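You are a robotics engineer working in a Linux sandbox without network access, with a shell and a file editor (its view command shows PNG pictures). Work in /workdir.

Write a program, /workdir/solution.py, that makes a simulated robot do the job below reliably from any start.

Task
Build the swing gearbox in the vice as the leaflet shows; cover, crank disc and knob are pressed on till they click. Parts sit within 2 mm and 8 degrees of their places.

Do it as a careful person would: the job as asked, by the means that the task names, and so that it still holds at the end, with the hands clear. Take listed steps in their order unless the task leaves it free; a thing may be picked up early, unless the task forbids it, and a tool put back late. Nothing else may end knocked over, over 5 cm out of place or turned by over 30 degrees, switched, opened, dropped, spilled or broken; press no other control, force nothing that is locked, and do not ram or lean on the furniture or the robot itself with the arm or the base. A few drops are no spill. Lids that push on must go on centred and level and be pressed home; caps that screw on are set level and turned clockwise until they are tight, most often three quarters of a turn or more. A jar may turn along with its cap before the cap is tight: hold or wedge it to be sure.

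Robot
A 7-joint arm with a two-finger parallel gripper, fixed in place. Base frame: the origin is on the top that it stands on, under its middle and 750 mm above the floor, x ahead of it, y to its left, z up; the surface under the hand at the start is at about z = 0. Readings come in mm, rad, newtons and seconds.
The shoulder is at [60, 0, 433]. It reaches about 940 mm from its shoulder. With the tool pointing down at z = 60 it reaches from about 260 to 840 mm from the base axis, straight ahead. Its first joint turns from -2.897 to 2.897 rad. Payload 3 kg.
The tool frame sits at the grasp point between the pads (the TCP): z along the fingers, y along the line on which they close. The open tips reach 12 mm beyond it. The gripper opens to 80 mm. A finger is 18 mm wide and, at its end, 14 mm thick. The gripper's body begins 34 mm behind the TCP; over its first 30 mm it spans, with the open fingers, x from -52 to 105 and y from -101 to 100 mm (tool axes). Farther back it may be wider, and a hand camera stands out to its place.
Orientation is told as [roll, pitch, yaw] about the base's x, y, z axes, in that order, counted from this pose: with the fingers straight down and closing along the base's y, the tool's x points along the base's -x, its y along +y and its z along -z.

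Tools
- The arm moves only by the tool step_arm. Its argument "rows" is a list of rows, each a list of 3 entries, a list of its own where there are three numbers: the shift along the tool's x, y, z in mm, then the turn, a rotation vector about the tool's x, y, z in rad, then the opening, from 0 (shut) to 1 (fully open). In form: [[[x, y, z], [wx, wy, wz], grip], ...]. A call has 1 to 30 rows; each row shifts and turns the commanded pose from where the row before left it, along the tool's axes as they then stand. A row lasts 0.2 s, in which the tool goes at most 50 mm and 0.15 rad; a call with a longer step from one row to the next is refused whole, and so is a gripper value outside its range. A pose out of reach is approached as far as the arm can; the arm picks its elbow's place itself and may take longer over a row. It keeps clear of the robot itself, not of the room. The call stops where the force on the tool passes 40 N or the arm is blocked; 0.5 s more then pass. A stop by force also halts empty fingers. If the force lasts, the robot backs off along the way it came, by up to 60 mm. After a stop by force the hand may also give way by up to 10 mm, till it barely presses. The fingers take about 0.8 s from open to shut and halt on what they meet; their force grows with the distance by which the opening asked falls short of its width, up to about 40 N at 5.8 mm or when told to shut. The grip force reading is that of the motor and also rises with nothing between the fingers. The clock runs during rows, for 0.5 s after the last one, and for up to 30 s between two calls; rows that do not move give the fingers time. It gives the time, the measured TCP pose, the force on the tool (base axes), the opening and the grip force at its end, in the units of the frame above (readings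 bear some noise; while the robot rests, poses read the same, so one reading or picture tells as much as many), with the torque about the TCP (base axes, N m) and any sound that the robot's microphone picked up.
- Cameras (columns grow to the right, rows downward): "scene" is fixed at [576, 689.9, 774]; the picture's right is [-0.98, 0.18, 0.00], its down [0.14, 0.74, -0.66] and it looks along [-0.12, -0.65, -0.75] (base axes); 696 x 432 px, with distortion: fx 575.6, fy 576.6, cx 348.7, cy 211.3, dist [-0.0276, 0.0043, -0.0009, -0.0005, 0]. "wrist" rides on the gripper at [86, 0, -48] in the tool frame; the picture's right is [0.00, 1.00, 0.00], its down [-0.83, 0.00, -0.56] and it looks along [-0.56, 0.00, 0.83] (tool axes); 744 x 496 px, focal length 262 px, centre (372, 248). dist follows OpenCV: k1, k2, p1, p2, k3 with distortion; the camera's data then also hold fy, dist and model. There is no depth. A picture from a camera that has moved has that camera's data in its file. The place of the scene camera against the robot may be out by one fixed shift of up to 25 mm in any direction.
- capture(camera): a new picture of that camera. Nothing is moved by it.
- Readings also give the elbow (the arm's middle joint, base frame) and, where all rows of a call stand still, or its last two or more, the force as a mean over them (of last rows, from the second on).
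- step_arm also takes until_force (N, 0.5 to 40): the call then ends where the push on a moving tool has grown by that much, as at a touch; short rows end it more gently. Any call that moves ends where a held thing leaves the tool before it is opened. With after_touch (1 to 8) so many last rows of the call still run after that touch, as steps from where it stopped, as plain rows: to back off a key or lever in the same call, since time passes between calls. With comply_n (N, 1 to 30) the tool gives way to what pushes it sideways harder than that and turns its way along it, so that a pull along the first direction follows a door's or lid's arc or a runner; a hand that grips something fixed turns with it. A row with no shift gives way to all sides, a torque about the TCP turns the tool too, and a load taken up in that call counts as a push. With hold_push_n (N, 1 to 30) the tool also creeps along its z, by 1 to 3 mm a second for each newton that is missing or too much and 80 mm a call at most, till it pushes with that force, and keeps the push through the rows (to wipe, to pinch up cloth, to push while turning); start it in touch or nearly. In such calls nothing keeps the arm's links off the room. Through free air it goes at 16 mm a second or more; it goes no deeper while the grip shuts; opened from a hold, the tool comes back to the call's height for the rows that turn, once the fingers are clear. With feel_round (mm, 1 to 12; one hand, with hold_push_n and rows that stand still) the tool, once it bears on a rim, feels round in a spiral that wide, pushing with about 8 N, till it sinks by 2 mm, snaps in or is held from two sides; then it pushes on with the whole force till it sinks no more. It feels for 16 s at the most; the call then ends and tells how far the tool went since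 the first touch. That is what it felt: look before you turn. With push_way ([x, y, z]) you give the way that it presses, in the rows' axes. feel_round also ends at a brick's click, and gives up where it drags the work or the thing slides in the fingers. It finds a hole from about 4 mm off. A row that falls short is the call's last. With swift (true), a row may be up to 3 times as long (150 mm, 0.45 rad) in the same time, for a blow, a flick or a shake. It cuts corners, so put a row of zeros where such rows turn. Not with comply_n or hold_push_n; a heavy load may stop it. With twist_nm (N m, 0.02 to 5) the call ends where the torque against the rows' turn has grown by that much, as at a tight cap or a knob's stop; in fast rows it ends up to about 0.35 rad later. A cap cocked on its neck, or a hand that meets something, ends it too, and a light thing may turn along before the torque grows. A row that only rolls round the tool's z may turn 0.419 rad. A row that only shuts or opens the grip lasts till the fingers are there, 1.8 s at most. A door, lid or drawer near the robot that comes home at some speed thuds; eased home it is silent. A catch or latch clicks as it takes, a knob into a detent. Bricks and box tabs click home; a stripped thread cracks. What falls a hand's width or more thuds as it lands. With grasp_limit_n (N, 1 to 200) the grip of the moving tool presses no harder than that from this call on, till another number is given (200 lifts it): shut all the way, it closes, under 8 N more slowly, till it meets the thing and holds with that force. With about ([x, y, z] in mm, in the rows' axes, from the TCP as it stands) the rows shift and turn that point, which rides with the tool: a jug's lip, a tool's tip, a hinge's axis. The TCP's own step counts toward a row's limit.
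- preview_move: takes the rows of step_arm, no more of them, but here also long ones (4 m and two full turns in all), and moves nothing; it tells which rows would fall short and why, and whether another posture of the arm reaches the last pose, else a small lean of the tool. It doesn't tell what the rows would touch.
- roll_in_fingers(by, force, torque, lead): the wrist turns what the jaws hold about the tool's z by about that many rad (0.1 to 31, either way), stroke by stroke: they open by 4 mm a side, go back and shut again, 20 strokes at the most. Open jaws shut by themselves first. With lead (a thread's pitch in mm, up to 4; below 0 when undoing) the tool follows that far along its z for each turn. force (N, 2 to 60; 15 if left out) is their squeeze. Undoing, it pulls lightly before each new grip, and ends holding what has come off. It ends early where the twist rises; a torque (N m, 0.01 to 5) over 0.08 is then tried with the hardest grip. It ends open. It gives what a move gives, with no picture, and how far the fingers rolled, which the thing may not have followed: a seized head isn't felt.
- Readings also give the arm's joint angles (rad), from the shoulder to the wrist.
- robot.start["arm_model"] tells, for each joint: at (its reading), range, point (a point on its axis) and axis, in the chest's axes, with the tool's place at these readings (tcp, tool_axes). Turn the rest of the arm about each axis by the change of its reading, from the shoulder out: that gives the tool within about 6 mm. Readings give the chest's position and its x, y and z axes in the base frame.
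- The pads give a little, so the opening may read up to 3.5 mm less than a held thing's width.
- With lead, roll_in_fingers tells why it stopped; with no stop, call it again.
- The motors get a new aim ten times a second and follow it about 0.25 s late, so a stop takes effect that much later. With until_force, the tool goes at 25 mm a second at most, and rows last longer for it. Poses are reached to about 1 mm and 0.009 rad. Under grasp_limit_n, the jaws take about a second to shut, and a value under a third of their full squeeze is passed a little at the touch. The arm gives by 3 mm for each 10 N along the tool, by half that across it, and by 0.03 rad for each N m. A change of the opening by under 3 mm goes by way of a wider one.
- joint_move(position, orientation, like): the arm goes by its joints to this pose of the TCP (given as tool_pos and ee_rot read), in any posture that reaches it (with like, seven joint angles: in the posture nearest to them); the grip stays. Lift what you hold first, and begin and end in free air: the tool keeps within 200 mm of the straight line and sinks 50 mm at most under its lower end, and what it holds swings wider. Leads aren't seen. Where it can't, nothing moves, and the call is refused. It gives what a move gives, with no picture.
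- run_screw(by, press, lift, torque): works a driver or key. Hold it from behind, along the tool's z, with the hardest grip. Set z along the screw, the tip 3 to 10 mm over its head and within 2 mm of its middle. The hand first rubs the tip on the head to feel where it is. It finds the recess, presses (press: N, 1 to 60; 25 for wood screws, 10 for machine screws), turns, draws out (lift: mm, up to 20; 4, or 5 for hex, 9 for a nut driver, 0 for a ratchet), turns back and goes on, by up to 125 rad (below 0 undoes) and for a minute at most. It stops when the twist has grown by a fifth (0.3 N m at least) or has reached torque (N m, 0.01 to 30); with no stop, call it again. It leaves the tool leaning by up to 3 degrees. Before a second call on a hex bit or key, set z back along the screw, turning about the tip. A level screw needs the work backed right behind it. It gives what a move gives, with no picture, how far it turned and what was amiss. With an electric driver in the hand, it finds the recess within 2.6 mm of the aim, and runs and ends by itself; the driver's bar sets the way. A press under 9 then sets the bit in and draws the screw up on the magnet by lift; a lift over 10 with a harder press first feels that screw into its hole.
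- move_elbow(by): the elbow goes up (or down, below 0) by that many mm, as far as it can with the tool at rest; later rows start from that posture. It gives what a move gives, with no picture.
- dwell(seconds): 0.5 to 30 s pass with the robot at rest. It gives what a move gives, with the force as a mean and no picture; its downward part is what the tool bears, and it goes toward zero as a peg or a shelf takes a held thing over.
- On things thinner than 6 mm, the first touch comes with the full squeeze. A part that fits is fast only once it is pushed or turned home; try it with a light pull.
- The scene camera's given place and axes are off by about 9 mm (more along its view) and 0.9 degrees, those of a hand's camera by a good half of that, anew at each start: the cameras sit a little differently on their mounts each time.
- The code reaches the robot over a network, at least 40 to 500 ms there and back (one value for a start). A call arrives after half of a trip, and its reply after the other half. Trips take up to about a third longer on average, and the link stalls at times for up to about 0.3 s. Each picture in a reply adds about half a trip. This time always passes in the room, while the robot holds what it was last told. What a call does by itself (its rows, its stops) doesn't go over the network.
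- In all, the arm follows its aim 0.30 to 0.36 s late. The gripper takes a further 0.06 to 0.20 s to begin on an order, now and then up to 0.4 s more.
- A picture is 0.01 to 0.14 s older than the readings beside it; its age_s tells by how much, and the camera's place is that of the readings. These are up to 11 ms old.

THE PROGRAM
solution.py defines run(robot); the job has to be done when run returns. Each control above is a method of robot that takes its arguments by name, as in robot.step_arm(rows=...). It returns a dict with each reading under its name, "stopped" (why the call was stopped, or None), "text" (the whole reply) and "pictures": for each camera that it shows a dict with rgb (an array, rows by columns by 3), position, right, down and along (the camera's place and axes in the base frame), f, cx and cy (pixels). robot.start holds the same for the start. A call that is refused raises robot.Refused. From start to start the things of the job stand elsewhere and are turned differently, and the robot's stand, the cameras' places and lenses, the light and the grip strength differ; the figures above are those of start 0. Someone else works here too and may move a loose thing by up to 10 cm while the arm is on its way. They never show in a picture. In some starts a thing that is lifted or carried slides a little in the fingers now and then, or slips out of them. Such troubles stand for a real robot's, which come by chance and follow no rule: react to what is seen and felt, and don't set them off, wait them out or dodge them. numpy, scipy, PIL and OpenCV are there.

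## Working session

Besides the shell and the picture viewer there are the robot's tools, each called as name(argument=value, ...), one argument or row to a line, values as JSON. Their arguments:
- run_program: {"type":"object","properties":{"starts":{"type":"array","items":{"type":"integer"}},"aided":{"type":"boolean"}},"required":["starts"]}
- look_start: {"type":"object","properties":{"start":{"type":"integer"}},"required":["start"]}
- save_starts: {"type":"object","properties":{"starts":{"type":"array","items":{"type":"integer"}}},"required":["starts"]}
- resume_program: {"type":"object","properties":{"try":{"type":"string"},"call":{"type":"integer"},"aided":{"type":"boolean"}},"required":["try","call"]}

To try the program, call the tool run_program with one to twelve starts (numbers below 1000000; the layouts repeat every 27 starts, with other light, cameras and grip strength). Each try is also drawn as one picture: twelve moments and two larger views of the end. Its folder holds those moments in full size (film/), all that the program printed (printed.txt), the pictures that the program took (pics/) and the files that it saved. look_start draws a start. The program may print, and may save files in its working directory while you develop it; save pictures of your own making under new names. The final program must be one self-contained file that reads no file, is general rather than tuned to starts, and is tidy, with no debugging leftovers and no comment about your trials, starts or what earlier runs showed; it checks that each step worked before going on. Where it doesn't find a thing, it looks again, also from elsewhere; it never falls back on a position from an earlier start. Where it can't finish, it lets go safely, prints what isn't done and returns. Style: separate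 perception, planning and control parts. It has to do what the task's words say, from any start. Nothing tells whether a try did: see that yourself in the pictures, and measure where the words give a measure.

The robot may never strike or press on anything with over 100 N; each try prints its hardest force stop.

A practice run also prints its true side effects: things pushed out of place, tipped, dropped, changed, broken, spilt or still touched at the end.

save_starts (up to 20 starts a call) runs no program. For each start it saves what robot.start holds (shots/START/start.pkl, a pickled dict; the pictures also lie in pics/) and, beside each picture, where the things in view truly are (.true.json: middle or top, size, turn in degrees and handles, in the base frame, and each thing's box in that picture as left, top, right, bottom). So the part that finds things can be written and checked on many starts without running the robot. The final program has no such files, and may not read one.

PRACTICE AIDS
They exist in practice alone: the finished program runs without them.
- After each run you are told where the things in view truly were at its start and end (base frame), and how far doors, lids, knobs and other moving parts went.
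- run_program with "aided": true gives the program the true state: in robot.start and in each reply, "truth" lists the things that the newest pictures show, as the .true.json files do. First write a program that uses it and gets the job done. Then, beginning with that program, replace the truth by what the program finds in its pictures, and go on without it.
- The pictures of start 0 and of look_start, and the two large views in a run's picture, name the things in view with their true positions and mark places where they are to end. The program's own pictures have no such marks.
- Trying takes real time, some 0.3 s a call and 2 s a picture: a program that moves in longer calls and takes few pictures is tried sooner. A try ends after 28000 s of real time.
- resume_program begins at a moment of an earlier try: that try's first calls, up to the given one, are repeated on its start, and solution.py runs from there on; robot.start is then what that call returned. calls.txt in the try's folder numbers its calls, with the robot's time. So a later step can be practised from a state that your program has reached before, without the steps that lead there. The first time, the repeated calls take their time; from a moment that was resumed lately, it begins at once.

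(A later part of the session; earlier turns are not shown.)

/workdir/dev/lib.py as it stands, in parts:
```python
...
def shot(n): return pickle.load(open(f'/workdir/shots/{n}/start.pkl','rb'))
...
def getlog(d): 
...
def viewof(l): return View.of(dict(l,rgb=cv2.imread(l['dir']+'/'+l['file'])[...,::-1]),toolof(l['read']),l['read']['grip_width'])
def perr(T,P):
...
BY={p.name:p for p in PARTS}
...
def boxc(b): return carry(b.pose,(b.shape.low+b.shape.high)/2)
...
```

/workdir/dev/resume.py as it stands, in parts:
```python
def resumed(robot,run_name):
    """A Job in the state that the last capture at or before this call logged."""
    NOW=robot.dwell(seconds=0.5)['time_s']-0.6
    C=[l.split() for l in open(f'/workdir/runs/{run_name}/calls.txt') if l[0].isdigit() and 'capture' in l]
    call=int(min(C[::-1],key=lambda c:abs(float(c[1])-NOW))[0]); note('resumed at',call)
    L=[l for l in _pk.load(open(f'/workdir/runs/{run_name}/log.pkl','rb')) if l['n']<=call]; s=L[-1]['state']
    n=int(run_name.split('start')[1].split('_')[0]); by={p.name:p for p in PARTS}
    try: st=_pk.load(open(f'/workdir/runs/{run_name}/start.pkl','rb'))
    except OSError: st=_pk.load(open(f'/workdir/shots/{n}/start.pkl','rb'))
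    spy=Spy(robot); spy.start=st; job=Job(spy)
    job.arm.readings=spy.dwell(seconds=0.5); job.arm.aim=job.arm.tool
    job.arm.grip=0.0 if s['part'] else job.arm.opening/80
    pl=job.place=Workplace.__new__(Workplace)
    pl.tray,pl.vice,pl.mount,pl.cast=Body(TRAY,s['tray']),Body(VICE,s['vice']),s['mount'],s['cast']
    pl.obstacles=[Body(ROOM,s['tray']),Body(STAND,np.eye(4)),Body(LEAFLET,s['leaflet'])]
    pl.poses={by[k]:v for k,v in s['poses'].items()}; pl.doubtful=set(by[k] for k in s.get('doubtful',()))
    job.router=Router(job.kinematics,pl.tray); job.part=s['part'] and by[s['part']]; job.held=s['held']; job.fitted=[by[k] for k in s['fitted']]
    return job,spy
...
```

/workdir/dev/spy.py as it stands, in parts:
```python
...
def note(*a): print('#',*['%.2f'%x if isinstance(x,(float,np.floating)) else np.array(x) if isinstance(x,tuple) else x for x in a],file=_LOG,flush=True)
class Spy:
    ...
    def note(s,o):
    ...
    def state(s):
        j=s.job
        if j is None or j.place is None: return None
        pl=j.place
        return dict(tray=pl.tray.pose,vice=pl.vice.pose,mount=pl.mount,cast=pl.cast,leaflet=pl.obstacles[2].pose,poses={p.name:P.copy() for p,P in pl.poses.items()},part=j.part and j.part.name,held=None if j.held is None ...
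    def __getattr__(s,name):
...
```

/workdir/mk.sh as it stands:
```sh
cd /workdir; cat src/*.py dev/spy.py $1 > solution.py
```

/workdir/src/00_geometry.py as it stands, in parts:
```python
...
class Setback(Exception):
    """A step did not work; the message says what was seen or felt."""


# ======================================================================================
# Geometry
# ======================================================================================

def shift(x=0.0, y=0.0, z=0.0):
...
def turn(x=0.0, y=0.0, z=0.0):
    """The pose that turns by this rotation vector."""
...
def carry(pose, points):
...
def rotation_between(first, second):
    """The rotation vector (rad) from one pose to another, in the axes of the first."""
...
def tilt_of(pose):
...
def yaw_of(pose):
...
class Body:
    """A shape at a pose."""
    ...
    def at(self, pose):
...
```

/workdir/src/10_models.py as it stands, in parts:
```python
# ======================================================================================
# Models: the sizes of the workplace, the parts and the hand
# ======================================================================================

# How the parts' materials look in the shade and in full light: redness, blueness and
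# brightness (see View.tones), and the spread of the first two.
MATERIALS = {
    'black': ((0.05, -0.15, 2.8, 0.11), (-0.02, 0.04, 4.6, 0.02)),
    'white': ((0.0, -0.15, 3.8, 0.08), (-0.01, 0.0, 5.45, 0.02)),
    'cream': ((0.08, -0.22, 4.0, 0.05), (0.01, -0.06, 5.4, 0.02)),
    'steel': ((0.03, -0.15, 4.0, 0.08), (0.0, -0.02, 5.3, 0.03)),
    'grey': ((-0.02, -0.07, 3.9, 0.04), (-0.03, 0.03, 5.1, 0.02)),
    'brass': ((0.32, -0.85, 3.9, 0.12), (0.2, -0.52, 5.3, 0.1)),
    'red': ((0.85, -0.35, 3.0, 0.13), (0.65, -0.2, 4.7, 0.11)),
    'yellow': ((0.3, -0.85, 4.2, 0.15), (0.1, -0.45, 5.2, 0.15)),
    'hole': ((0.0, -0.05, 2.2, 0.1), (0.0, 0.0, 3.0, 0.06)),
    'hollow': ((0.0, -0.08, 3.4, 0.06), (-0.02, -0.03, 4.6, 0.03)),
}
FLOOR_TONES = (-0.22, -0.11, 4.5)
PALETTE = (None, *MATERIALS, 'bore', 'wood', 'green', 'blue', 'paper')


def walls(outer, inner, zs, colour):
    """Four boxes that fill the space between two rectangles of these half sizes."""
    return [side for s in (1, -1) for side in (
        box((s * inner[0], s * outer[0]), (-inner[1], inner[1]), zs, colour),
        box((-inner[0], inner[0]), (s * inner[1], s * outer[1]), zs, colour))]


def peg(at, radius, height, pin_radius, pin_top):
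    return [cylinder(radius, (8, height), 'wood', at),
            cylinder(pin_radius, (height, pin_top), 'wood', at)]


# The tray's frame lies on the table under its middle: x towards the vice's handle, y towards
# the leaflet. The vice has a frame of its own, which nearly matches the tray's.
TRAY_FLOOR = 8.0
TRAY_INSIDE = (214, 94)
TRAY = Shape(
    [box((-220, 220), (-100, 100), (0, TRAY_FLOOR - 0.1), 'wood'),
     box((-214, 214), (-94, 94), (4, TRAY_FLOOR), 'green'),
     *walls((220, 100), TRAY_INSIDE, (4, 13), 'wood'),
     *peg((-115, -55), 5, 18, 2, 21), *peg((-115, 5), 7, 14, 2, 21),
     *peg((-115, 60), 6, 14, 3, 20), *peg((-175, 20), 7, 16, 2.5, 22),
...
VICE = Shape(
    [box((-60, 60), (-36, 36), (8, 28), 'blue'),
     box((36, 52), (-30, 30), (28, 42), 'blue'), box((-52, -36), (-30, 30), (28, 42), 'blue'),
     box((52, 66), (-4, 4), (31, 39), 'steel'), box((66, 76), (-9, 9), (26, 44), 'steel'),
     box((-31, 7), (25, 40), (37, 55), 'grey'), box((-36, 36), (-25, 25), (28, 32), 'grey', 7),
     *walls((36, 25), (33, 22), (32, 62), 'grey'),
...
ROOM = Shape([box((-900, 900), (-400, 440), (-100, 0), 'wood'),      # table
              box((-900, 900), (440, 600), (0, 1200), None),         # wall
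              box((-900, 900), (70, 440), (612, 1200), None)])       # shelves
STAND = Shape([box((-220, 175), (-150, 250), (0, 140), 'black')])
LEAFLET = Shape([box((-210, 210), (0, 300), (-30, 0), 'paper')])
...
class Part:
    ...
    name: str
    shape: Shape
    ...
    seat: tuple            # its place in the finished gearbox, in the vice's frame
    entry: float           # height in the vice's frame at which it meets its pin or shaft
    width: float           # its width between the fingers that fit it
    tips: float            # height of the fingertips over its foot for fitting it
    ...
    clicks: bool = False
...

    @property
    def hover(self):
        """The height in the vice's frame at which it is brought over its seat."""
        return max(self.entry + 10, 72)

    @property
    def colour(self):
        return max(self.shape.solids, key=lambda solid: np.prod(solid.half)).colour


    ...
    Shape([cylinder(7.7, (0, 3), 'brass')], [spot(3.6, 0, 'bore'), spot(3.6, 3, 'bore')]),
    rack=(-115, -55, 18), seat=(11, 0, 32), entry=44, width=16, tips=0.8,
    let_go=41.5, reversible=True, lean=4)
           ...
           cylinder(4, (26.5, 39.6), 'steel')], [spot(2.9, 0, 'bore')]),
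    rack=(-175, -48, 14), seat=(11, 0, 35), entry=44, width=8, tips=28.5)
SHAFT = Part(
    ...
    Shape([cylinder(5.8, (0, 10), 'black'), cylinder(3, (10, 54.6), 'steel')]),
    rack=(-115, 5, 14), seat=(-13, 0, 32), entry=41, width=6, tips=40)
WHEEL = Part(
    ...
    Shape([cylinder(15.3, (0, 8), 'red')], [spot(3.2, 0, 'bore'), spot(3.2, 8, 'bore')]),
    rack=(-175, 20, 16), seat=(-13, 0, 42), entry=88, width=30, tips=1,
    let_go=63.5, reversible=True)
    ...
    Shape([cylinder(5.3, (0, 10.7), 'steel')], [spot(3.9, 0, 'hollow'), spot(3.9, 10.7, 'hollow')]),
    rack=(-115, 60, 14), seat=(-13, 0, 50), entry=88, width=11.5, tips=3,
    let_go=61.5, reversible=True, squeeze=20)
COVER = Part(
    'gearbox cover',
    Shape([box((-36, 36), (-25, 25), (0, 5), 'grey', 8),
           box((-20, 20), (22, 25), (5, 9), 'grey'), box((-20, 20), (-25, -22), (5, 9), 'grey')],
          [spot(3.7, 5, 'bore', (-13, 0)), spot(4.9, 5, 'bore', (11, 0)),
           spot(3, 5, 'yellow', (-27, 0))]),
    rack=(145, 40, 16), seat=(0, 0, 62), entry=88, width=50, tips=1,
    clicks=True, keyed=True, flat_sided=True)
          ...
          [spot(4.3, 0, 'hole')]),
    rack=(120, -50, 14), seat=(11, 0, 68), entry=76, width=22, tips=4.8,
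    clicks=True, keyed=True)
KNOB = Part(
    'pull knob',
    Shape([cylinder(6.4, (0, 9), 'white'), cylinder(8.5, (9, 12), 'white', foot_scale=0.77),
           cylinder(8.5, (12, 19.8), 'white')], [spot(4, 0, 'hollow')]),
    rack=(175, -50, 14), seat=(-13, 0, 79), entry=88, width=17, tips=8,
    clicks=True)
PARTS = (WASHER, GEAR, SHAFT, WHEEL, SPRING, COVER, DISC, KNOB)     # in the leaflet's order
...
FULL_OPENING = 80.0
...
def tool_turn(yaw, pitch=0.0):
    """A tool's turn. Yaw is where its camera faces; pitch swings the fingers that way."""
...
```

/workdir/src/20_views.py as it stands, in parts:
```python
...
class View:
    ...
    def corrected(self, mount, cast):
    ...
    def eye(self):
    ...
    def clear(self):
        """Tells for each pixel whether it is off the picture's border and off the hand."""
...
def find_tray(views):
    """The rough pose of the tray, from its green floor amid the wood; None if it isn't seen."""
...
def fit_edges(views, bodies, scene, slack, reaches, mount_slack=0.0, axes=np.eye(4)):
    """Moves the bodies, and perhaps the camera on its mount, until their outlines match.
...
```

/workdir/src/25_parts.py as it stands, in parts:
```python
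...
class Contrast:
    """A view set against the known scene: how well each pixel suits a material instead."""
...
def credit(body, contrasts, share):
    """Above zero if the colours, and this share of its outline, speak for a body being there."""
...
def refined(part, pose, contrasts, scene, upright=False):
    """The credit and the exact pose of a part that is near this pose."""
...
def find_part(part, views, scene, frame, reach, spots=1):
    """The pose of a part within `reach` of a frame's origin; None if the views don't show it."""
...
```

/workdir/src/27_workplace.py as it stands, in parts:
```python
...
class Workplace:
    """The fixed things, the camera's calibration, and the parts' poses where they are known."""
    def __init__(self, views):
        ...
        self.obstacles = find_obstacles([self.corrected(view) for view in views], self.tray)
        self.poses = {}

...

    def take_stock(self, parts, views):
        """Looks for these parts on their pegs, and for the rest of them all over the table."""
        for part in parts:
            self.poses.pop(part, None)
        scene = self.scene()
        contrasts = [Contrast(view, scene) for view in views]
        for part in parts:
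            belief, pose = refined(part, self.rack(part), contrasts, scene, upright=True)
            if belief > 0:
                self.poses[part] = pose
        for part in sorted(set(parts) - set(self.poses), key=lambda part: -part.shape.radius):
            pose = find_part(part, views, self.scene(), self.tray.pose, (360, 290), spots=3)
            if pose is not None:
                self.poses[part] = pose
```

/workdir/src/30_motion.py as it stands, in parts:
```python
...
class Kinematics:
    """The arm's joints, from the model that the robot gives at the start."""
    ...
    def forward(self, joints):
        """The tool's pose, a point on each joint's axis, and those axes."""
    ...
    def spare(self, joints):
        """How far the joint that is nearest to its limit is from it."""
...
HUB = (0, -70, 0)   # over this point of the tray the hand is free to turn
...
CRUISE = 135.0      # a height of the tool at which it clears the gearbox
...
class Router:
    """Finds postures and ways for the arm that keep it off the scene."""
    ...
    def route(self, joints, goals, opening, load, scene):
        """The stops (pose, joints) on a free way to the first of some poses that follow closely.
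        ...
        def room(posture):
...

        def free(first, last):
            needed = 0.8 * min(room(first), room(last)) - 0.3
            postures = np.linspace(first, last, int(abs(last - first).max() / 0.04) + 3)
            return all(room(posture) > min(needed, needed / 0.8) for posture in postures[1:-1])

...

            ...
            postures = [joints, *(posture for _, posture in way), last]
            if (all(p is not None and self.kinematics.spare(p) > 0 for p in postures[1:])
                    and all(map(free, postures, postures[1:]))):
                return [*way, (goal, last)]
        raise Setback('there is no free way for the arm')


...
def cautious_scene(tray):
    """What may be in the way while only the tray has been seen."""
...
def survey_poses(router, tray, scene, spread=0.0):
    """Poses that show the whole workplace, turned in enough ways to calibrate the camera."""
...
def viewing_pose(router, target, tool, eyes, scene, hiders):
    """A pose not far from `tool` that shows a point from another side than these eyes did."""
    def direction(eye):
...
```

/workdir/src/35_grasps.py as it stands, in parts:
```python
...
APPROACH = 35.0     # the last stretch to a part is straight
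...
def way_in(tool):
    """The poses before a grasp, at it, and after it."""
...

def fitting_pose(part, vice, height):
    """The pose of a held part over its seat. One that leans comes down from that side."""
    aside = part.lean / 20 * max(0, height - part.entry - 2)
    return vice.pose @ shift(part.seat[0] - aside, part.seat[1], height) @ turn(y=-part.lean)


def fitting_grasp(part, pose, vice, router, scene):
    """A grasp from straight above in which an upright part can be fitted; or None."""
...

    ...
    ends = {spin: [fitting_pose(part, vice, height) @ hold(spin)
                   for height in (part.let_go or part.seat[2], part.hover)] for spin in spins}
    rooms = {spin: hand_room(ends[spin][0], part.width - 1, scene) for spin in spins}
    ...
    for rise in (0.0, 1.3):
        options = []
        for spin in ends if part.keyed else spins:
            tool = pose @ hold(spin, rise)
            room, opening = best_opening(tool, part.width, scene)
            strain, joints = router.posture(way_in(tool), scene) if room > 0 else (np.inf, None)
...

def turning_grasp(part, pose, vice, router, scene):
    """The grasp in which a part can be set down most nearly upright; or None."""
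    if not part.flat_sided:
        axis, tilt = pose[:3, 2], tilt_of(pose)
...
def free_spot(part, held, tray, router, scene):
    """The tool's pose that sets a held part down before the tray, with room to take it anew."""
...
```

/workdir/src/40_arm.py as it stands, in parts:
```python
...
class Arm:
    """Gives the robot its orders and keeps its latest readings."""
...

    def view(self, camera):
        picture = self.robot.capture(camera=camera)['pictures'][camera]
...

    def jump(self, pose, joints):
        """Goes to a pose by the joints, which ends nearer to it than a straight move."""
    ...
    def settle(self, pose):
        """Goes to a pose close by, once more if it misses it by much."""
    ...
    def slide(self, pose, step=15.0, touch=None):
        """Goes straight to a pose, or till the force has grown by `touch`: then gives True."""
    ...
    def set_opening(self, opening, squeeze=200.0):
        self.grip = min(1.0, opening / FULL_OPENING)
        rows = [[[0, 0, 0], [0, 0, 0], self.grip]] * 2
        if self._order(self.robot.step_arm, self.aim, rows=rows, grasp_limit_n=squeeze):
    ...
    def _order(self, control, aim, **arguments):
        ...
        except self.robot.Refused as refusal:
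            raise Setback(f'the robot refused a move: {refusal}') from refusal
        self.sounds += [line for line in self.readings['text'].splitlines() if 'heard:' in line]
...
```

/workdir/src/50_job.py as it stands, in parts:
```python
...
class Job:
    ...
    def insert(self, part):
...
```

```bash
cd /workdir; cat > dev/t_ref.py <<'E'
from lib import *
L=getlog('020_start1'); l=L[-1]; s=l['state']; K=Kinematics(shot(1)); tray=Body(TRAY,s['tray']); R=Router(K,tray)
scene=[Body(BY[k].shape,P) for k,P in s['poses'].items()]+[Body(VICE,s['vice']),tray,Body(ROOM,s['tray']),Body(STAND,np.eye(4)),Body(LEAFLET,s['leaflet'])]
tool=free_spot(KNOB,s['held'],tray,R,scene); q=np.array(l['read']['joint angles']); print(q,K.low,K.high)
for P,j in R.route(q,[shift(z=12)@tool,*way_in(tool)],15,carry(s['held'],KNOB.shape.points),scene):
    print(P[:3,3],j)
    for t in np.linspace(0,1,6): T,p,a=K.forward(q+t*(j-q)); print('   ',T[:3,3],p[5])
    q=j
E
python dev/t_ref.py; cat > dev/t_insp.py <<'E'
from lib import *
for d in sys.argv[1:]:
    L=getlog(d); print(d)
    for k,p in enumerate(PARTS):
        S=[l for l in L if l['tag'].startswith('inspect') and l['part']==p.name][-2:]
        if not S: continue
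        s=S[-1]['state']; V=[viewof(l).corrected(s['mount'],s['cast']) for l in S]; out=''
        for q in PARTS[k:k+2]:
            scene=[Body(o.shape,s['vice']@shift(*o.seat)) for o in PARTS[:PARTS.index(q)]]+[Body(VICE,s['vice']),Body(TRAY,s['tray']),Body(ROOM,s['tray'])]
            C=[Contrast(v,scene) for v in V]; seat=s['vice']@shift(*q.seat)
            [b],[sh],_=fit_edges(V,[Body(q.shape,seat)],scene,(.5,.5,2,0,0,10*q.keyed),(4,3,2,1.5),axes=seat)
            out+='  %-14s share %.2f col %5.2f %s'%(q.name,sh,credit(b,C,0.55),perr(seat,b.pose).round(1))
        print(out)
E
python dev/t_insp.py 020_start14 020_start1
```

```text
[ 0.11  0.55  0.01  2.62  2.26  0.65 -3.19] [-2.86 -1.73 -2.86  0.1  -2.86 -0.58 -3.65] [2.86 1.73 2.86 3.04 2.86 3.12 2.08]
[386.44  82.19  95.  ] [ 0.1   0.39  0.04  2.7   2.19  0.59 -3.08]
    [386.44  82.19  53.13] [364.02  35.74 272.07]
    [386.79  82.53  61.78] [362.93  36.81 280.72]
    [386.96  82.69  70.29] [361.59  37.81 289.24]
    [386.95  82.69  78.68] [360.    38.74 297.63]
    [386.77  82.52  86.92] [358.18  39.6  305.86]
    [386.43  82.19  95.01] [356.11  40.39 313.94]
[499.97  44.87  95.  ] [-0.1   0.77 -0.01  1.96  0.56  1.29  0.26]
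    [386.43  82.19  95.01] [356.11  40.39 313.94]
    [444.95 105.4   99.04] [404.08  29.78 306.91]
    [482.07 118.91 103.88] [449.69  14.55 300.5 ]
    [499.85 116.17 105.31] [492.38  -4.88 294.75]
    [503.51  92.24 101.73] [531.63 -28.02 289.73]
    [499.95  44.86  95.02] [567.02 -54.3  285.45]
[499.97  44.87  32.09] [-0.1   0.93  0.    1.86  0.57  1.23  0.23]
    [499.95  44.86  95.02] [567.02 -54.3  285.45]
    [500.65  44.78  82.62] [568.05 -53.92 273.17]
    [501.    44.74  70.12] [568.74 -53.5  260.79]
    [501.01  44.75  57.52] [569.08 -53.05 248.31]
    [500.67  44.79  44.84] [569.08 -52.56 235.74]
    [499.97  44.87  32.09] [568.72 -52.02 223.1 ]
020_start14
  thrust washer  share 0.70 col  0.21 [-0.3  0.1  0.1 -0. ]  crank gear     share 0.20 col -3.83 [-0.2  0.9  0.5 -0. ]
  crank gear     share 0.73 col -1.24 [-0.1 -0.3 -0.2 -0. ]  clutch shaft   share 0.28 col -3.17 [-0.2  0.4  0.3 -0. ]
  clutch shaft   share 0.81 col -0.87 [ 0.3 -0.2 -0.6 -0. ]  worm wheel     share 0.40 col -3.41 [ 0.4  0.2 -1.6 -0. ]
  worm wheel     share 0.75 col -1.14 [-0.5 -0.2 -0.4 -0. ]  clutch spring  share 0.34 col -2.58 [-0.2  0.2  0.5 -0. ]
  clutch spring  share 0.81 col -1.03 [ 0.4 -0.1 -0.8 -0. ]  gearbox cover  share 0.56 col -2.06 [ 0.1 -0.2  0.  -0.1]
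  gearbox cover  share 0.74 col -0.90 [-0.3 -0.2 -0.2 -0.1]  crank disc     share 0.22 col -1.35 [ 6.4 -0.7  4.9  4.8]
  crank disc     share 0.90 col -0.73 [-0.3 -0.   0.1  0.6]  pull knob      share 0.25 col -2.77 [-0.7  0.9 -0.5 -0. ]
  pull knob      share 0.83 col  0.31 [ 0.1  0.4  0.3 -0. ]
020_start1
  thrust washer  share 0.80 col  0.29 [ 0.4 -0.1 -0.4  0. ]  crank gear     share 0.15 col -3.62 [ 0.   0.4 -0.1  0. ]
  crank gear     share 0.76 col -1.46 [ 0.1  0.5 -0.2  0. ]  clutch shaft   share 0.38 col -2.32 [-0.2 -0.2  0.2  0. ]
  clutch shaft   share 0.81 col -0.82 [-0.6  0.5 -0.2  0. ]  worm wheel     share 0.39 col -3.39 [ 0.4  0.  -2.   0. ]
  worm wheel     share 0.66 col -2.14 [0.1 1.  0.  0. ]  clutch spring  share 0.32 col -2.79 [ 0.3 -0.4  0.9  0. ]
  clutch spring  share 0.68 col -1.00 [-0.1  0.6 -1.4  0. ]  gearbox cover  share 0.44 col -2.13 [-0.3 -0.1 -0.2  0.7]
  gearbox cover  share 0.75 col -0.65 [ 0.1  0.3 -0.4 -0. ]  crank disc     share 0.19 col -1.60 [ 1.5 -2.  -1.5  4.9]
  crank disc     share 0.84 col -0.80 [ 0.4  0.3 -0.1 -1.3]  pull knob      share 0.15 col -3.28 [-0.6  0.3  0.   0. ]
```

```bash
cd /workdir; cat > /tmp/e.py <<'E'
FROM='020_start1'
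def experiment(job,spy):
    arm,part=job.arm,job.part; K=job.kinematics
    tool=free_spot(part,job.held,job.place.tray,job.router,job.place.scene())
    way=job.router.route(arm.joints,[shift(z=12)@tool,*way_in(tool)],15,carry(job.held,part.shape.points),job.place.scene())
    arm.jump(*way[0])
    def attempt(tag,P,q):
        try: arm.jump(P,q); note(tag,'ok',arm.joints,q); return True
        except Setback as e: note(tag,'no',q)
    if attempt('same',*way[1]): attempt('back',*way[0])
    if attempt('higher',shift(z=60)@way[1][0],way[1][1]): attempt('back',*way[0])
    for t in (0.8,0.6,0.4,0.2):
        q=way[0][1]+t*(way[1][1]-way[0][1])
        if attempt(t,K.forward(q)[0],q): break
    attempt('rest',*way[1])
    attempt('back',*way[0])
E
sh mk.sh "dev/resume.py /tmp/e.py"
```

```text
(no output)
```

resume_program(
  try="020_start1",
  call=305,
)

```text
start 1: the program ran to its end; ended at 432 s after 8 calls; force stops 0; side effects: gb knob is still touched; picture: runs/026_start1/film.png
truly, at the start (base frame, mm): thrust washer middle [385.0, 160.0, 20.0], turned 0.0 degrees; crank gear middle [579.0, 79.0, 21.0], turned 89.0 degrees; clutch shaft middle [385.0, 220.0, 42.0], turned 0.0 degrees; worm wheel middle [325.0, 235.0, 20.0], turned 0.0 degrees; clutch spring middle [385.0, 275.0, 20.0], turned 0.0 degrees; gearbox cover middle [645.0, 255.0, 21.0], turned 0.0 degrees; crank disc middle [708.0, 265.0, 19.0], turned -140.0 degrees; pull knob middle [700.0, 160.0, 19.0], turned 167.0 degrees; gearbox housing middle [508.0, 215.0, 35.0], turned 0.0 degrees; gearbox tray middle [500.0, 215.0, 11.0], turned 0.0 degrees; gearbox leaflet middle [598.0, 478.0, 133.0], turned 1.0 degrees
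truly, at the end (base frame, mm): clutch shaft middle [487.0, 217.0, 60.0], turned -53.0 degrees; worm wheel middle [487.0, 216.0, 47.0], turned -83.0 degrees; gearbox cover middle [500.0, 215.0, 68.0], turned -14.0 degrees; crank disc middle [511.0, 213.0, 77.0], turned -61.0 degrees; pull knob middle [493.0, 51.0, 86.0], turned -109.0 degrees; gearbox housing middle [508.0, 215.0, 35.0], turned 0.0 degrees; gearbox tray middle [500.0, 215.0, 11.0], turned 0.0 degrees; gearbox leaflet middle [598.0, 478.0, 133.0], turned 1.0 degrees
```

```bash
cd /workdir; cat runs/026_start1/notes.txt | cut -c1-150
```

```text
# resumed at 305
1 423s _run_code/<module>/run/resumed [386.2  82.8  53.3] y60 F [ 0.  1. -1.] w 15.5 q3 0.0 
2 425s run/experiment/jump [-113.7 -132.5   94.5] y60 F [ 0. -0.  0.] w 15.5 q3 0.0 
# REFUSED joint_move it found no way there; nothing moved
# same no [-0.1   0.77 -0.01  1.96  0.56  1.29  0.26]
# REFUSED joint_move it found no way there; nothing moved
# higher no [-0.1   0.77 -0.01  1.96  0.56  1.29  0.26]
3 430s experiment/attempt/jump [   3.7 -122.7  100.8] y-36 F [-0. -0.  0.] w 15.5 q3 0.0 
# 0.80 ok [-0.07  0.69  0.02  2.11  0.88  1.14 -0.41] [-0.06  0.69  0.    2.1   0.89  1.15 -0.41]
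4 431s experiment/attempt/jump [   0.2 -170.7   94.4] y-45 F [ 0.  1. -1.] w 15.5 q3 -0.0 
# rest ok [-0.1   0.77 -0.01  1.96  0.56  1.29  0.26] [-0.1   0.77 -0.01  1.96  0.56  1.29  0.26]
# REFUSED joint_move it found no way there; nothing moved
# back no [ 0.1   0.39  0.04  2.7   2.19  0.59 -3.08]
```

```bash
cd /workdir; python - <<'E'
def sub(p,*pairs):
    s=open(p).read()
    for a,b in pairs:
        assert s.count(a)==1,(p,a,s.count(a))
        s=s.replace(a,b)
    open(p,'w').write(s)
open('dev/ed.py','w').write('''def sub(p,*pairs):
    p='/workdir/'+p; s=open(p).read()
    for a,b in pairs:
        assert s.count(a)==1,(p,a,s.count(a))
        s=s.replace(a,b)
    open(p,'w').write(s)
def cut(p,a,b,new):
    p='/workdir/'+p; s=open(p).read(); i=s.index(a); j=s.index(b,i+1) if b else len(s)
    open(p,'w').write(s[:i]+new+s[j:])
''')
sub('src/00_geometry.py',('''    """A step did not work; the message says what was seen or felt."""
''','''    """A step did not work; the message says what was seen or felt."""


class Refusal(Setback):
    """The robot refused an order, and nothing moved."""
'''))
sub('src/10_models.py',
("    entry: float           # height in the vice's frame at which it meets its pin or shaft\n",
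 "    entries: tuple         # heights in the vice's frame at which it meets its pins or shafts\n"),
("max(self.entry + 10, 72)","max(self.entries[0] + 12, 74)"),
("seat=(11, 0, 32), entry=44","seat=(11, 0, 32), entries=(44.5,)"),
("seat=(11, 0, 35), entry=44","seat=(11, 0, 35), entries=(44.5,)"),
("entry=41","entries=(39.5,)"),
("seat=(-13, 0, 42), entry=88","seat=(-13, 0, 42), entries=(88,)"),
("seat=(-13, 0, 50), entry=88","seat=(-13, 0, 50), entries=(88,)"),
("seat=(0, 0, 62), entry=88","seat=(0, 0, 62), entries=(88, 76)"),
("entry=76","entries=(76,)"),
("seat=(-13, 0, 79), entry=88","seat=(-13, 0, 79), entries=(88,)"))
sub('src/35_grasps.py',("part.entry - 2","part.entries[0] - 2"))
sub('src/30_motion.py',
('''        def free(first, last):
            needed = 0.8 * min(room(first), room(last)) - 0.3
''','''        def fit_for_stop(posture):
            return posture is not None and self.kinematics.spare(posture) > 0 and room(posture) > 9

        def free(first, last):
            needed = 0.8 * min(room(first), room(last)) - 0.3
'''),
('''            if (all(p is not None and self.kinematics.spare(p) > 0 for p in postures[1:])
                    and all(map(free, postures, postures[1:]))):
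''','''            if all(map(fit_for_stop, postures[1:-1])) and all(map(free, postures, postures[1:])):
'''))
sub('src/40_arm.py',("raise Setback(f'the robot refused","raise Refusal(f'the robot refused"))
E
cat > dev/t_slip.py <<'E'
from lib import *
for d in sys.argv[1:]:
    L=getlog(d); print(d); last=None
    for i,l in enumerate(L):
        s=l['state']
        if not s or not s['part']: continue
        p=BY[s['part']]; v=viewof(l).corrected(s['mount'],s['cast']); b=Body(p.shape,v.tool@s['held']); t=l['truth'].get(p.name)
        scene=[Body(VICE,s['vice']),Body(TRAY,s['tray'])]
        [c],[sh],_=fit_edges([v],[b],scene,(0.3,0,3,1,6,0),(6,4,2,1.5),axes=v.tool)
        R=v.tool[:3,:3]; rot=np.degrees(R.T@b.pose[:3,:3]@rotation_between(b.pose,c.pose))
        tr=((t['centre']-boxc(b))@R).round(1) if t and t['n']==l['n'] else '-'
        print(i,p.name[-6:],l['tag'][-12:],'true',tr,t and t.get('tilt'),'fit',((c.middle-b.middle)@R).round(1),rot.round(1),'%.2f'%sh)
E
python dev/t_slip.py 020_start14
```

```text
020_start14
9 washer pick/look true [-0.2  0.2 -0.7] 1 fit [ 0.1  0.  -0.5] [-0.1  1.   0. ] 0.95
10 washer pick/look true [-0.4 -0.   0.3] 1 fit [ 0.1  0.  -0.3] [ 0.8  0.7 -0. ] 0.89
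11 washer insert/look true [-0.7 -0.2 -0.5] 5 fit [ 0.1  0.  -0.5] [ 0.6  1.1 -0. ] 0.89
12 washer insert/look true [-0.4 -0.1 -0.1] 5 fit [ 0.  -0.   0.2] [-0.8  0.4 -0. ] 0.83
13 washer insert/look true [-0.3  0.1 -0.6] 5 fit [-0.  -0.  -0.3] [ 0.1  1.8 -0. ] 0.40
20 k gear pick/look true [-0.   0.1 -1.4] 0 fit [ 2.  -0.  -2.1] [ 0.5 -1.3  0. ] 0.70
21 k gear pick/look true [ 0.2 -0.  -1.1] 0 fit [ 2.9  0.  -2.5] [ 0.6 -1.5  0. ] 0.68
22 k gear insert/look true [-0.   0.  -0.2] 0 fit [ 2.9  0.  -2.3] [ 0.3 -1.6 -0. ] 0.68
23 k gear insert/look true [-0.1  0.1 -0.4] 0 fit [ 4.3  0.  -3.2] [-0.5 -4.2 -0. ] 0.62
24 k gear insert/look true [ 0.5  0.1 -0.4] 0 fit [ 8.5 -0.  -5.7] [-1.3 -3.9 -0. ] 0.60
28  shaft pick/look true [ 0.1  0.1 -0.9] 0 fit [-4.2  0.   3.1] [ 0.7 10.  -0. ] 0.59
29  shaft pick/look true [-0.3  0.7 -0.7] 0 fit [ 1.5  0.  -0.8] [ 0. -4. -0.] 0.74
30  shaft insert/look true [-0.1 -0.9 -0.6] 0 fit [-7.2  0.   5.6] [-0.5  4.7 -0. ] 0.53
31  shaft insert/look true [ 0.2  0.1 -0.8] 0 fit [-0.1 -0.  -0. ] [-0.1 -3.2  0. ] 0.80
32  shaft insert/look true [ 0.3 -0.1 -1. ] 0 fit [-3.4 -0.   3.2] [-0.4  2.1 -0. ] 0.87
36  wheel pick/look true [ 0.2 -0.6 -0.1] 0 fit [ 0.6 -0.  -0.2] [ 1.2 -0.4  0. ] 0.73
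37  wheel pick/look true [ 0.4 -0.4 -0.5] 0 fit [ 0.3 -0.   0.1] [-1.4  3.5  0. ] 0.61
38  wheel insert/look true [ 0.2 -0.1 -0.3] 0 fit [ 0.9 -0.  -0. ] [2.4 0.5 0. ] 0.67
39  wheel insert/look true [ 0.1 -0.  -0.5] 0 fit [ 0.7 -0.  -0.2] [ 2.7 -0.1  0. ] 0.58
40  wheel insert/look true [ 0.2  0.1 -0.6] 0 fit [ 1.3  0.  -0.5] [2.5 0.1 0. ] 0.60
44 spring pick/look true [-0.5  0.  -0.8] 0 fit [-0.1  0.  -1. ] [-9.4 23.8 -0. ] 0.69
45 spring pick/look true [ 0.5 -0.2 -0.2] 0 fit [-2.4  0.   1.5] [ 0.3 20.9  0. ] 0.53
46 spring insert/look true [-0.4  0.2 -0. ] 0 fit [-3.5  0.   2.2] [ 5.  16.7  0. ] 0.62
47 spring insert/look true [ 0.1  0.  -0.1] 0 fit [-4.3 -0.   2.9] [-0.4 13.   0. ] 0.63
48 spring insert/look true [-0.5  0.2  0.2] 0 fit [-11.2  -0.    6.4] [ -4.  -13.2   0. ] 0.59
52  cover pick/look true [ 0.1 -0.5 -0.8] 0 fit [-0.1 -0.  -0.2] [-0.   0.1 -0. ] 0.75
53  cover pick/look true [ 0.  -0.6 -0.3] 0 fit [-0.1 -0.  -0.5] [0.2 0.1 0. ] 0.80
54  cover insert/look true [-0.4 -0.1 -0.3] 0 fit [-0.2 -0.   0. ] [-0.1  0.1  0. ] 0.80
55  cover insert/look true [ 0.  -0.3  0.1] 0 fit [ 0.1  0.  -0. ] [ 0.1  0.2 -0. ] 0.74
56  cover insert/look true [ 0.3 -0.1 -0.3] 0 fit [-0.   0.   1.1] [-0.4 -0.8  0. ] 0.59
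63 k disc pick/look true [ 0.1  0.5 -0.1] 0 fit [-0.2  0.   0.1] [ 1.2 -0.2 -0. ] 0.84
64 k disc pick/look true [-0.3 -0.3  0.3] 0 fit [-0.3  0.   0.2] [ 0.7 -0.2  0. ] 0.78
65 k disc insert/look true [ 0.2 -0.3 -0.4] 0 fit [-0.9 -0.   0.8] [ 2.3 -0.8  0. ] 0.78
66 k disc insert/look true [-0.1 -0.2 -0.2] 0 fit [-0.4 -0.   0.1] [ 0.2  0.1 -0. ] 0.78
67 k disc insert/look true [-0.1  0.3 -0.1] 0 fit [-0.6 -0.   0.5] [ 3.1 -2.3  0. ] 0.75
74 l knob pick/look true [-0.1 -0.4 -1.4] 0 fit [ 0.4 -0.  -0.8] [-0.5 -5.2 -0. ] 0.65
75 l knob pick/look true [ 0.4  0.  -1.1] 0 fit [-6.6 -0.   4.4] [ 0.9 -2.9 -0. ] 0.64
76 l knob insert/look true [-0.6  0.3 -1.3] 0 fit [ 0.9 -0.  -1.3] [-3.6 -6.9  0. ] 0.74
77 l knob insert/look true [-0.4  0.1 -1.5] 0 fit [ 1.8 -0.  -1.5] [-2.5 -7.7  0. ] 0.78
78 l knob insert/look true [ 0.1  0.3 -1.3] 0 fit [ 1.   0.  -0.9] [-1.1 -9.   0. ] 0.65
```

```bash
cd /workdir; python - <<'E'
import sys; sys.path.insert(0,'dev')
from ed import *
cut('src/27_workplace.py',"        self.poses = {}","    def take_stock",'''        self.poses = {}             # where the parts that are not fitted were last
        self.doubtful = set()       # those of them that need a closer look
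        self.fitted = []

    def corrected(self, view):
        return view.corrected(self.mount, self.cast)

    def scene(self, *without):
        poses = {**self.poses, **{part: self.seat(part) for part in self.fitted}}
        parts = [Body(part.shape, pose) for part, pose in poses.items() if part not in without]
        return [*parts, self.vice, self.tray, *self.obstacles]

    def seat(self, part):
        return self.vice.pose @ shift(*part.seat)

    def rack(self, part):
        return self.tray.pose @ shift(*part.rack)

    def is_threaded(self, part):
        """Tells whether a part is on its pin or shaft, be it home or not."""
        error = inv(self.seat(part)) @ self.poses[part]
        return (norm(error[:2, 3]) < 3 and tilt_of(error) < 15
                and error[2, 3] < part.entries[-1] - part.seat[2] - 2)

    def follow_vice(self, views, hiders=()):
        """Checks the pose of the vice, which stands loose on the tray."""
        body = Body(COVER.shape, self.seat(COVER)) if COVER in self.fitted else self.vice
        scene, slack = [*hiders, *self.scene(COVER)], (3, 3, 0, 0, 0, 2)
        scene.remove(self.vice)
        fits = [fit_edges(views, [body.at(body.pose @ shift(*offset))], scene, slack, (3, 2, 1.5))
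                for offset in itertools.product((0, -3, 3), repeat=2)]
        [found], [share], _ = max(fits, key=lambda fit: fit[1][0])
        note('vice', share, (inv(body.pose) @ found.pose)[:3, 3], yaw_of(inv(body.pose) @ found.pose))
        if share < 0.6:
            raise Setback('the gearbox is not seen where it stood')
        if norm(found.points - body.points, axis=1).mean() > 0.7:
            self.vice = self.vice.at(found.pose @ inv(body.pose) @ self.vice.pose)

    def sees_seated(self, part, views):
        scene, seat = self.scene(part), self.seat(part)
        belief, pose = refined(part, seat, [Contrast(view, scene) for view in views], scene, True)
        error = inv(seat) @ pose
        note('inspect', belief, error[:3, 3], yaw_of(error))
        return belief > -2.5 and abs(error[:3, 3]).max() < 2 and abs(yaw_of(error)) < 6

''')
sub('src/27_workplace.py',('''            if belief > 0:
                self.poses[part] = pose
''','''            if belief > 0:
                self.poses[part] = pose
                self.doubtful.discard(part)
'''),('''            if pose is not None:
                self.poses[part] = pose
''','''            if pose is not None:
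                self.poses[part] = pose
'''),('''            self.poses.pop(part, None)
''','''            self.poses.pop(part, None)
            self.doubtful.add(part)
'''))
sub('src/35_grasps.py',
('''def turning_grasp(part, pose, vice, router, scene):
    """The grasp in which a part can be set down most nearly upright; or None."""
''','''def turning_grasp(part, pose, vice, router, scene, closing=None):
    """The grasp in which a part can be set down most nearly upright; or None.

    With `closing`, the fingers have to close along that direction.
    """
'''),
('''    options = []
    for pitch in range(-180, 180, 4):
        turns = np.array(spins) @ tool_turn(0, pitch)
        frames = np.array(spins)[''','''    if closing is not None:
        spins = [max(spins, key=lambda spin: spin[:3, 1] @ closing)]
    options = []
    for pitch in range(-180, 180, 4):
        turns = np.array(spins) @ tool_turn(0, pitch)
        frames = np.array(spins)['''))
open('src/50_job.py','w').write('''# ======================================================================================
# The job
# ======================================================================================

TRIES = 8           # setbacks with one part before the job is given up
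SEARCH = [(0, 0)] + [(radius * np.cos(angle), radius * np.sin(angle))
                     for radius, count in ((2, 6), (4, 10))
                     for angle in np.linspace(0, 2 * np.pi, count, endpoint=False)]


class Job:
    """Fits the parts in turn. A step that fails raises Setback, and its part is tried anew."""

    def __init__(self, robot):
        self.arm = Arm(robot)
        self.kinematics = Kinematics(robot.start)
        self.router = self.place = None
        self.part = self.held = None        # what is in the hand, and its pose in the tool's frame
        self.held_width = 0.0

    # ---- Getting about and looking ----

    def go(self, poses, scene=None):
        """Goes by a free way to the first of some poses, in a posture that suits them all."""
        load = carry(self.held, self.part.shape.points) if self.part else np.zeros((0, 3))
        scene = scene or self.place.scene()
        for stop in self.router.route(self.arm.joints, poses, self.arm.opening, load, scene):
            self.swing_to(*stop)

    def swing_to(self, pose, joints):
        """Goes by the joints; in two halves if the way is long or the robot refuses it whole."""
        length = abs(joints - self.arm.joints).max()
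        if length < 2.2:
            try:
                return self.arm.jump(pose, joints)
            except Refusal:
                if length < 0.3:
                    return self.arm.slide(pose)
        halfway = (joints + self.arm.joints) / 2
        self.swing_to(self.kinematics.forward(halfway)[0], halfway)
        self.swing_to(pose, joints)

    def look(self):
        return self.place.corrected(self.arm.view('wrist'))

    def look_at(self, point, count, part):
        """Views of a point of a part from several sides."""
        self.arm.set_opening(FULL_OPENING)
        views = []
        for _ in range(count):
            eyes = [view.eye for view in views]
            self.go([viewing_pose(self.router, point, self.arm.tool, eyes, self.place.scene(),
                                  self.place.scene(part))])
            views.append(self.look())
        return views

    def survey(self, tray, scene, spread):
        self.arm.set_opening(FULL_OPENING)
        views = []
        for pose in survey_poses(self.router, tray, scene, spread):
            self.go([pose], scene)
            views.append(self.arm.view('wrist'))
        return views

    def get_bearings(self):
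        """Finds the tray, surveys the table, calibrates the camera and takes stock of the parts."""
        views = [self.arm.view('scene')]
        for swing in (0, 60, -120):
            if swing:
                self.arm.slide(self.arm.aim @ turn(z=swing))
            views.append(self.arm.view('wrist'))
            if (pose := find_tray(views)) is not None:
                break
        else:
            raise Setback('the tray is not seen')
        way = (pose @ shift(*HUB) - self.arm.tool)[:2, 3]
        self.arm.slide(shift(*way * min(1, 120 / norm(way)), 200 - self.arm.tool[2, 3]) @ self.arm.tool)
        views.append(self.arm.view('wrist'))
        for spread in (0, -0.3, 0.3):
            if (better := find_tray(views[-5:])) is not None:
                pose = better
            tray = Body(TRAY, pose)
            self.router = Router(self.kinematics, tray)
            views = self.survey(tray, cautious_scene(tray), spread)
            try:
                self.place = Workplace(views)
                break
            except Setback as setback:
                print(f'Looking again: {setback}.')
        else:
            raise Setback('the camera could not be calibrated on the tray')
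        self.router = Router(self.kinematics, self.place.tray)
        self.place.take_stock(PARTS, [self.place.corrected(view) for view in views])

    def locate(self, part):
        """Measures a part from close by, after a search if it isn't where it was."""
        place = self.place
        for spread in (0, 0.35, -0.35, None):
            for _ in range(3 if part in place.poses else 0):
                middle = carry(place.poses[part], part.shape.middle)
                views = self.look_at(middle, 3, part)
                pose = find_part(part, views, place.scene(part), shift(*middle[:2]), (130, 130), 2)
                if pose is None:
                    break
                place.poses[part] = pose
                if norm(carry(pose, part.shape.middle) - middle) < 25:
                    place.doubtful.discard(part)
                    return
            if spread is not None:
                views = self.survey(place.tray, place.scene(), spread)
                place.take_stock([part], [place.corrected(view) for view in views])
        raise Setback('it is nowhere to be seen')

    # ---- Taking a part ----

    def plan_grasp(self, part):
        place = self.place
        if part in place.doubtful:
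            self.locate(part)
        how = part, place.poses[part], place.vice, self.router, place.scene(part)
        grasp = fitting_grasp(*how) or turning_grasp(*how)
        if grasp is None:
            raise Setback('the fingers cannot get at it')
        note('grasp', part.name, grasp.for_fitting, tilt_of(place.poses[part]), tilt_of(grasp.tool))
        return grasp

    def approach(self, part, grasp):
        """Brings the open fingers before a part, and checks that it is still there."""
        place = self.place
        self.arm.set_opening(grasp.opening)
        self.go(way_in(grasp.tool))
        scene = place.scene(part)
        belief, pose = refined(part, place.poses[part], [Contrast(self.look(), scene)], scene, True)
        note('pregrasp', belief, (pose - place.poses[part])[:3, 3])
        place.doubtful.add(part)
        if belief < -2.5 or norm((pose - place.poses[part])[:3, 3]) > 2.5:
            raise Setback('it is no longer where it was')

    def grip(self, part, grasp):
        arm = self.arm
        if arm.slide(grasp.tool @ shift(z=-3), touch=5):
            raise Setback('the fingers met something on the way to it')
        arm.settle(grasp.tool)
        self.held = inv(arm.tool) @ grasp.part_pose
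        self.held[1, 3] = 0
        arm.set_opening(0, part.squeeze)
        if not -3.5 < arm.opening - grasp.width < 1.5:
            arm.set_opening(max(grasp.opening, arm.opening + 4))
            raise Setback('the fingers did not close on it as expected')
        self.part, self.held_width = part, arm.opening
        del self.place.poses[part]
        self.look()

    def lift(self):
        self.arm.slide(shift(z=APPROACH) @ self.arm.aim)
        self.check_hold()
        self.look()

    def check_hold(self):
        if self.part and self.arm.opening < 2:
            self.place.poses[self.part] = shift(*self.arm.tool[:2, 3], TRAY_FLOOR)
            self.part = None
            raise Setback('it slipped out of the fingers')

    def let_go(self, opening):
        self.place.poses[self.part] = self.arm.tool @ self.held
        self.part = None
        self.arm.set_opening(opening)

    def retreat(self):
        if self.arm.slide(self.arm.aim @ shift(z=-APPROACH), touch=8):
            raise Setback('the fingers are caught')

    def set_down(self):
        """Sets the held part on the table, as nearly upright as it can be, and opens round it."""
        tool = free_spot(self.part, self.held, self.place.tray, self.router, self.place.scene())
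        self.go([shift(z=12) @ tool, *way_in(tool)])
        self.look()
        self.arm.slide(tool, step=3, touch=3)
        self.let_go(self.arm.opening + 9)

    def fetch(self, part):
        """Ends with a part in the grasp for fitting, after standing it upright if need be."""
        place = self.place
        for _ in range(5):
            grasp = self.plan_grasp(part)
            self.approach(part, grasp)
            self.grip(part, grasp)
            if grasp.for_fitting:
                return
            self.lift()
            self.set_down()
            # On its side it would roll away, so the fingers swing round without leaving it.
            if tilt_of(place.poses[part]) > 45 and (grasp := turning_grasp(
                    part, place.poses[part], place.vice, self.router, place.scene(part),
                    closing=self.arm.tool[:3, 1])):
                self.arm.set_opening(max(grasp.opening, self.arm.opening))
                self.arm.slide(shift(z=3) @ self.arm.aim)
                self.arm.slide(shift(z=3) @ grasp.tool)
                self.look()
                self.grip(part, grasp)
                self.lift()
                self.set_down()
            self.retreat()
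        raise Setback('it does not come to stand upright')

    # ---- Fitting a part ----

    def tool_at(self, height, offset):
        """The tool's pose that has the held part at a height, and that far off its seat's axis."""
        return fitting_pose(self.part, self.place.vice, height, offset) @ inv(self.held)

    def held_at(self):
        """The height of the held part in the vice's frame, and its offset from its seat's axis."""
        foot = (inv(self.place.vice.pose) @ self.arm.tool @ self.held)[:3, 3]
        return foot[2], foot[:2] - self.part.seat[:2]

    def thread(self, entry, centre):
        """Feels the held part onto a pin's top, round about `centre`; gives the offset that fits."""
        arm, below = self.arm, entry - 3
        for offset in np.add(SEARCH, centre):
            arm.settle(self.tool_at(entry + 2, offset))
            for _ in range(2):
                arm.jump(self.tool_at(below, offset), arm.joints)
                height, offset = self.held_at()
                note('thread', height - below, offset, arm.force)
                if height < below + 1.2:
                    return offset
            arm.jump(self.tool_at(entry + 2, offset), arm.joints)
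        raise Setback('it does not slip on')

    def mount(self, part):
        """Carries the held part over its seat, and threads it."""
        place = self.place
        self.lift()
        self.go([self.tool_at(height, (0, 0)) for height in (part.hover, part.lowest)])
        view = self.look()
        place.follow_vice([view], [Body(part.shape, view.tool @ self.held)])
        for entry in part.entries:
            if self.arm.slide(self.tool_at(entry + 5, (0, 0)), touch=6):
                raise Setback('it met something above its place')
            self.look()
            self.thread(entry, (0, 0))

    def push_home(self, part):
        arm = self.arm
        _, offset = self.held_at()
        if part.lean:
            arm.settle(self.tool_at(part.let_go, offset - (0.4, 0)))
        elif part.let_go:
            arm.slide(self.tool_at(part.let_go, offset / 2), touch=6)
        else:
            arm.sounds.clear()
            arm.slide(self.tool_at(part.seat[2] - 6, offset), step=2, touch=12 if part.clicks else 5)
        height, offset = self.held_at()
        note('seat', arm.sounds, height - part.lowest, offset)
        self.check_hold()
        if part.clicks and not arm.heard('snap'):
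            raise Setback('it did not click')
        if abs(height - part.lowest) > 2:
            raise Setback('it did not go down as far as it should')

    def fit(self, part):
        place = self.place
        self.fetch(part)
        self.mount(part)
        self.push_home(part)
        self.let_go(self.arm.opening + (3.7 if part.lean else 7))
        if part.lean:
            self.arm.jump(place.vice.pose @ shift(-2, 0, 3) @ inv(place.vice.pose) @ self.arm.aim, self.arm.joints)
        self.retreat()
        place.poses[part] = place.seat(part)
        views = self.look_at(carry(place.seat(part), (0, 0, part.shape.high[2])), 2, part)
        if part is not COVER:
            place.follow_vice(views)
        if not place.sees_seated(part, views):
            raise Setback('it is not seen in its place')
        place.fitted.append(part)

    def recover(self):
        """Gets the hand clear and empty after a setback."""
        self.arm.slide(shift(z=max(10, CRUISE - self.arm.tool[2, 3])) @ self.arm.tool)
        self.check_hold()
        if self.part:
            self.set_down()
            self.retreat()

    def build(self):
        self.get_bearings()
        for part in PARTS:
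            for attempt in range(TRIES):
                try:
                    if attempt:
                        self.recover()
                    self.fit(part)
                    break
                except Setback as setback:
                    note('SETBACK', setback)
                    print(f'{part.name}: {str(setback)[:50]}')
                    if attempt > 2:
                        return


def run(robot):
    Job(robot).build()
''')
sub('src/35_grasps.py',("def fitting_pose(part, vice, height):","def fitting_pose(part, vice, height, offset=(0, 0)):"),
("    return vice.pose @ shift(part.seat[0] - aside, part.seat[1], height) @ turn(y=-part.lean)",
 "    x, y = np.add(part.seat[:2], offset)\n    return vice.pose @ shift(x - aside, y, height) @ turn(y=-part.lean)"),
("(part.let_go or part.seat[2], part.hover)","(part.lowest, part.hover)"))
sub('src/10_models.py',('''    @property
    def colour(self):''','''    @property
    def lowest(self):
        """The height in the vice's frame down to which the hand takes it."""
        return self.let_go or self.seat[2]

    @property
    def colour(self):'''))
sub('src/40_arm.py',('''    def view(self, camera):''','''    def heard(self, sound):
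        return any(sound in line for line in self.sounds)

    def view(self, camera):'''),
('''        self.grip = min(1.0, opening / FULL_OPENING)
        rows''','''        if self.grip and abs(opening - self.opening) < 1:
            return
        self.grip = min(1.0, opening / FULL_OPENING)
        rows'''))
sub('dev/spy.py',("fitted=[p.name for p in j.fitted])","fitted=[p.name for p in pl.fitted],doubtful=[p.name for p in pl.doubtful])"),
("    spy=Spy(robot)\n","    spy=Spy(robot); _pk.dump({k:v for k,v in robot.start.items() if k!='pictures'},open('start.pkl','wb'))\n"))
sub('dev/resume.py',("job.fitted=","pl.fitted="))
E
sh mk.sh
```

```text
(no output)
```

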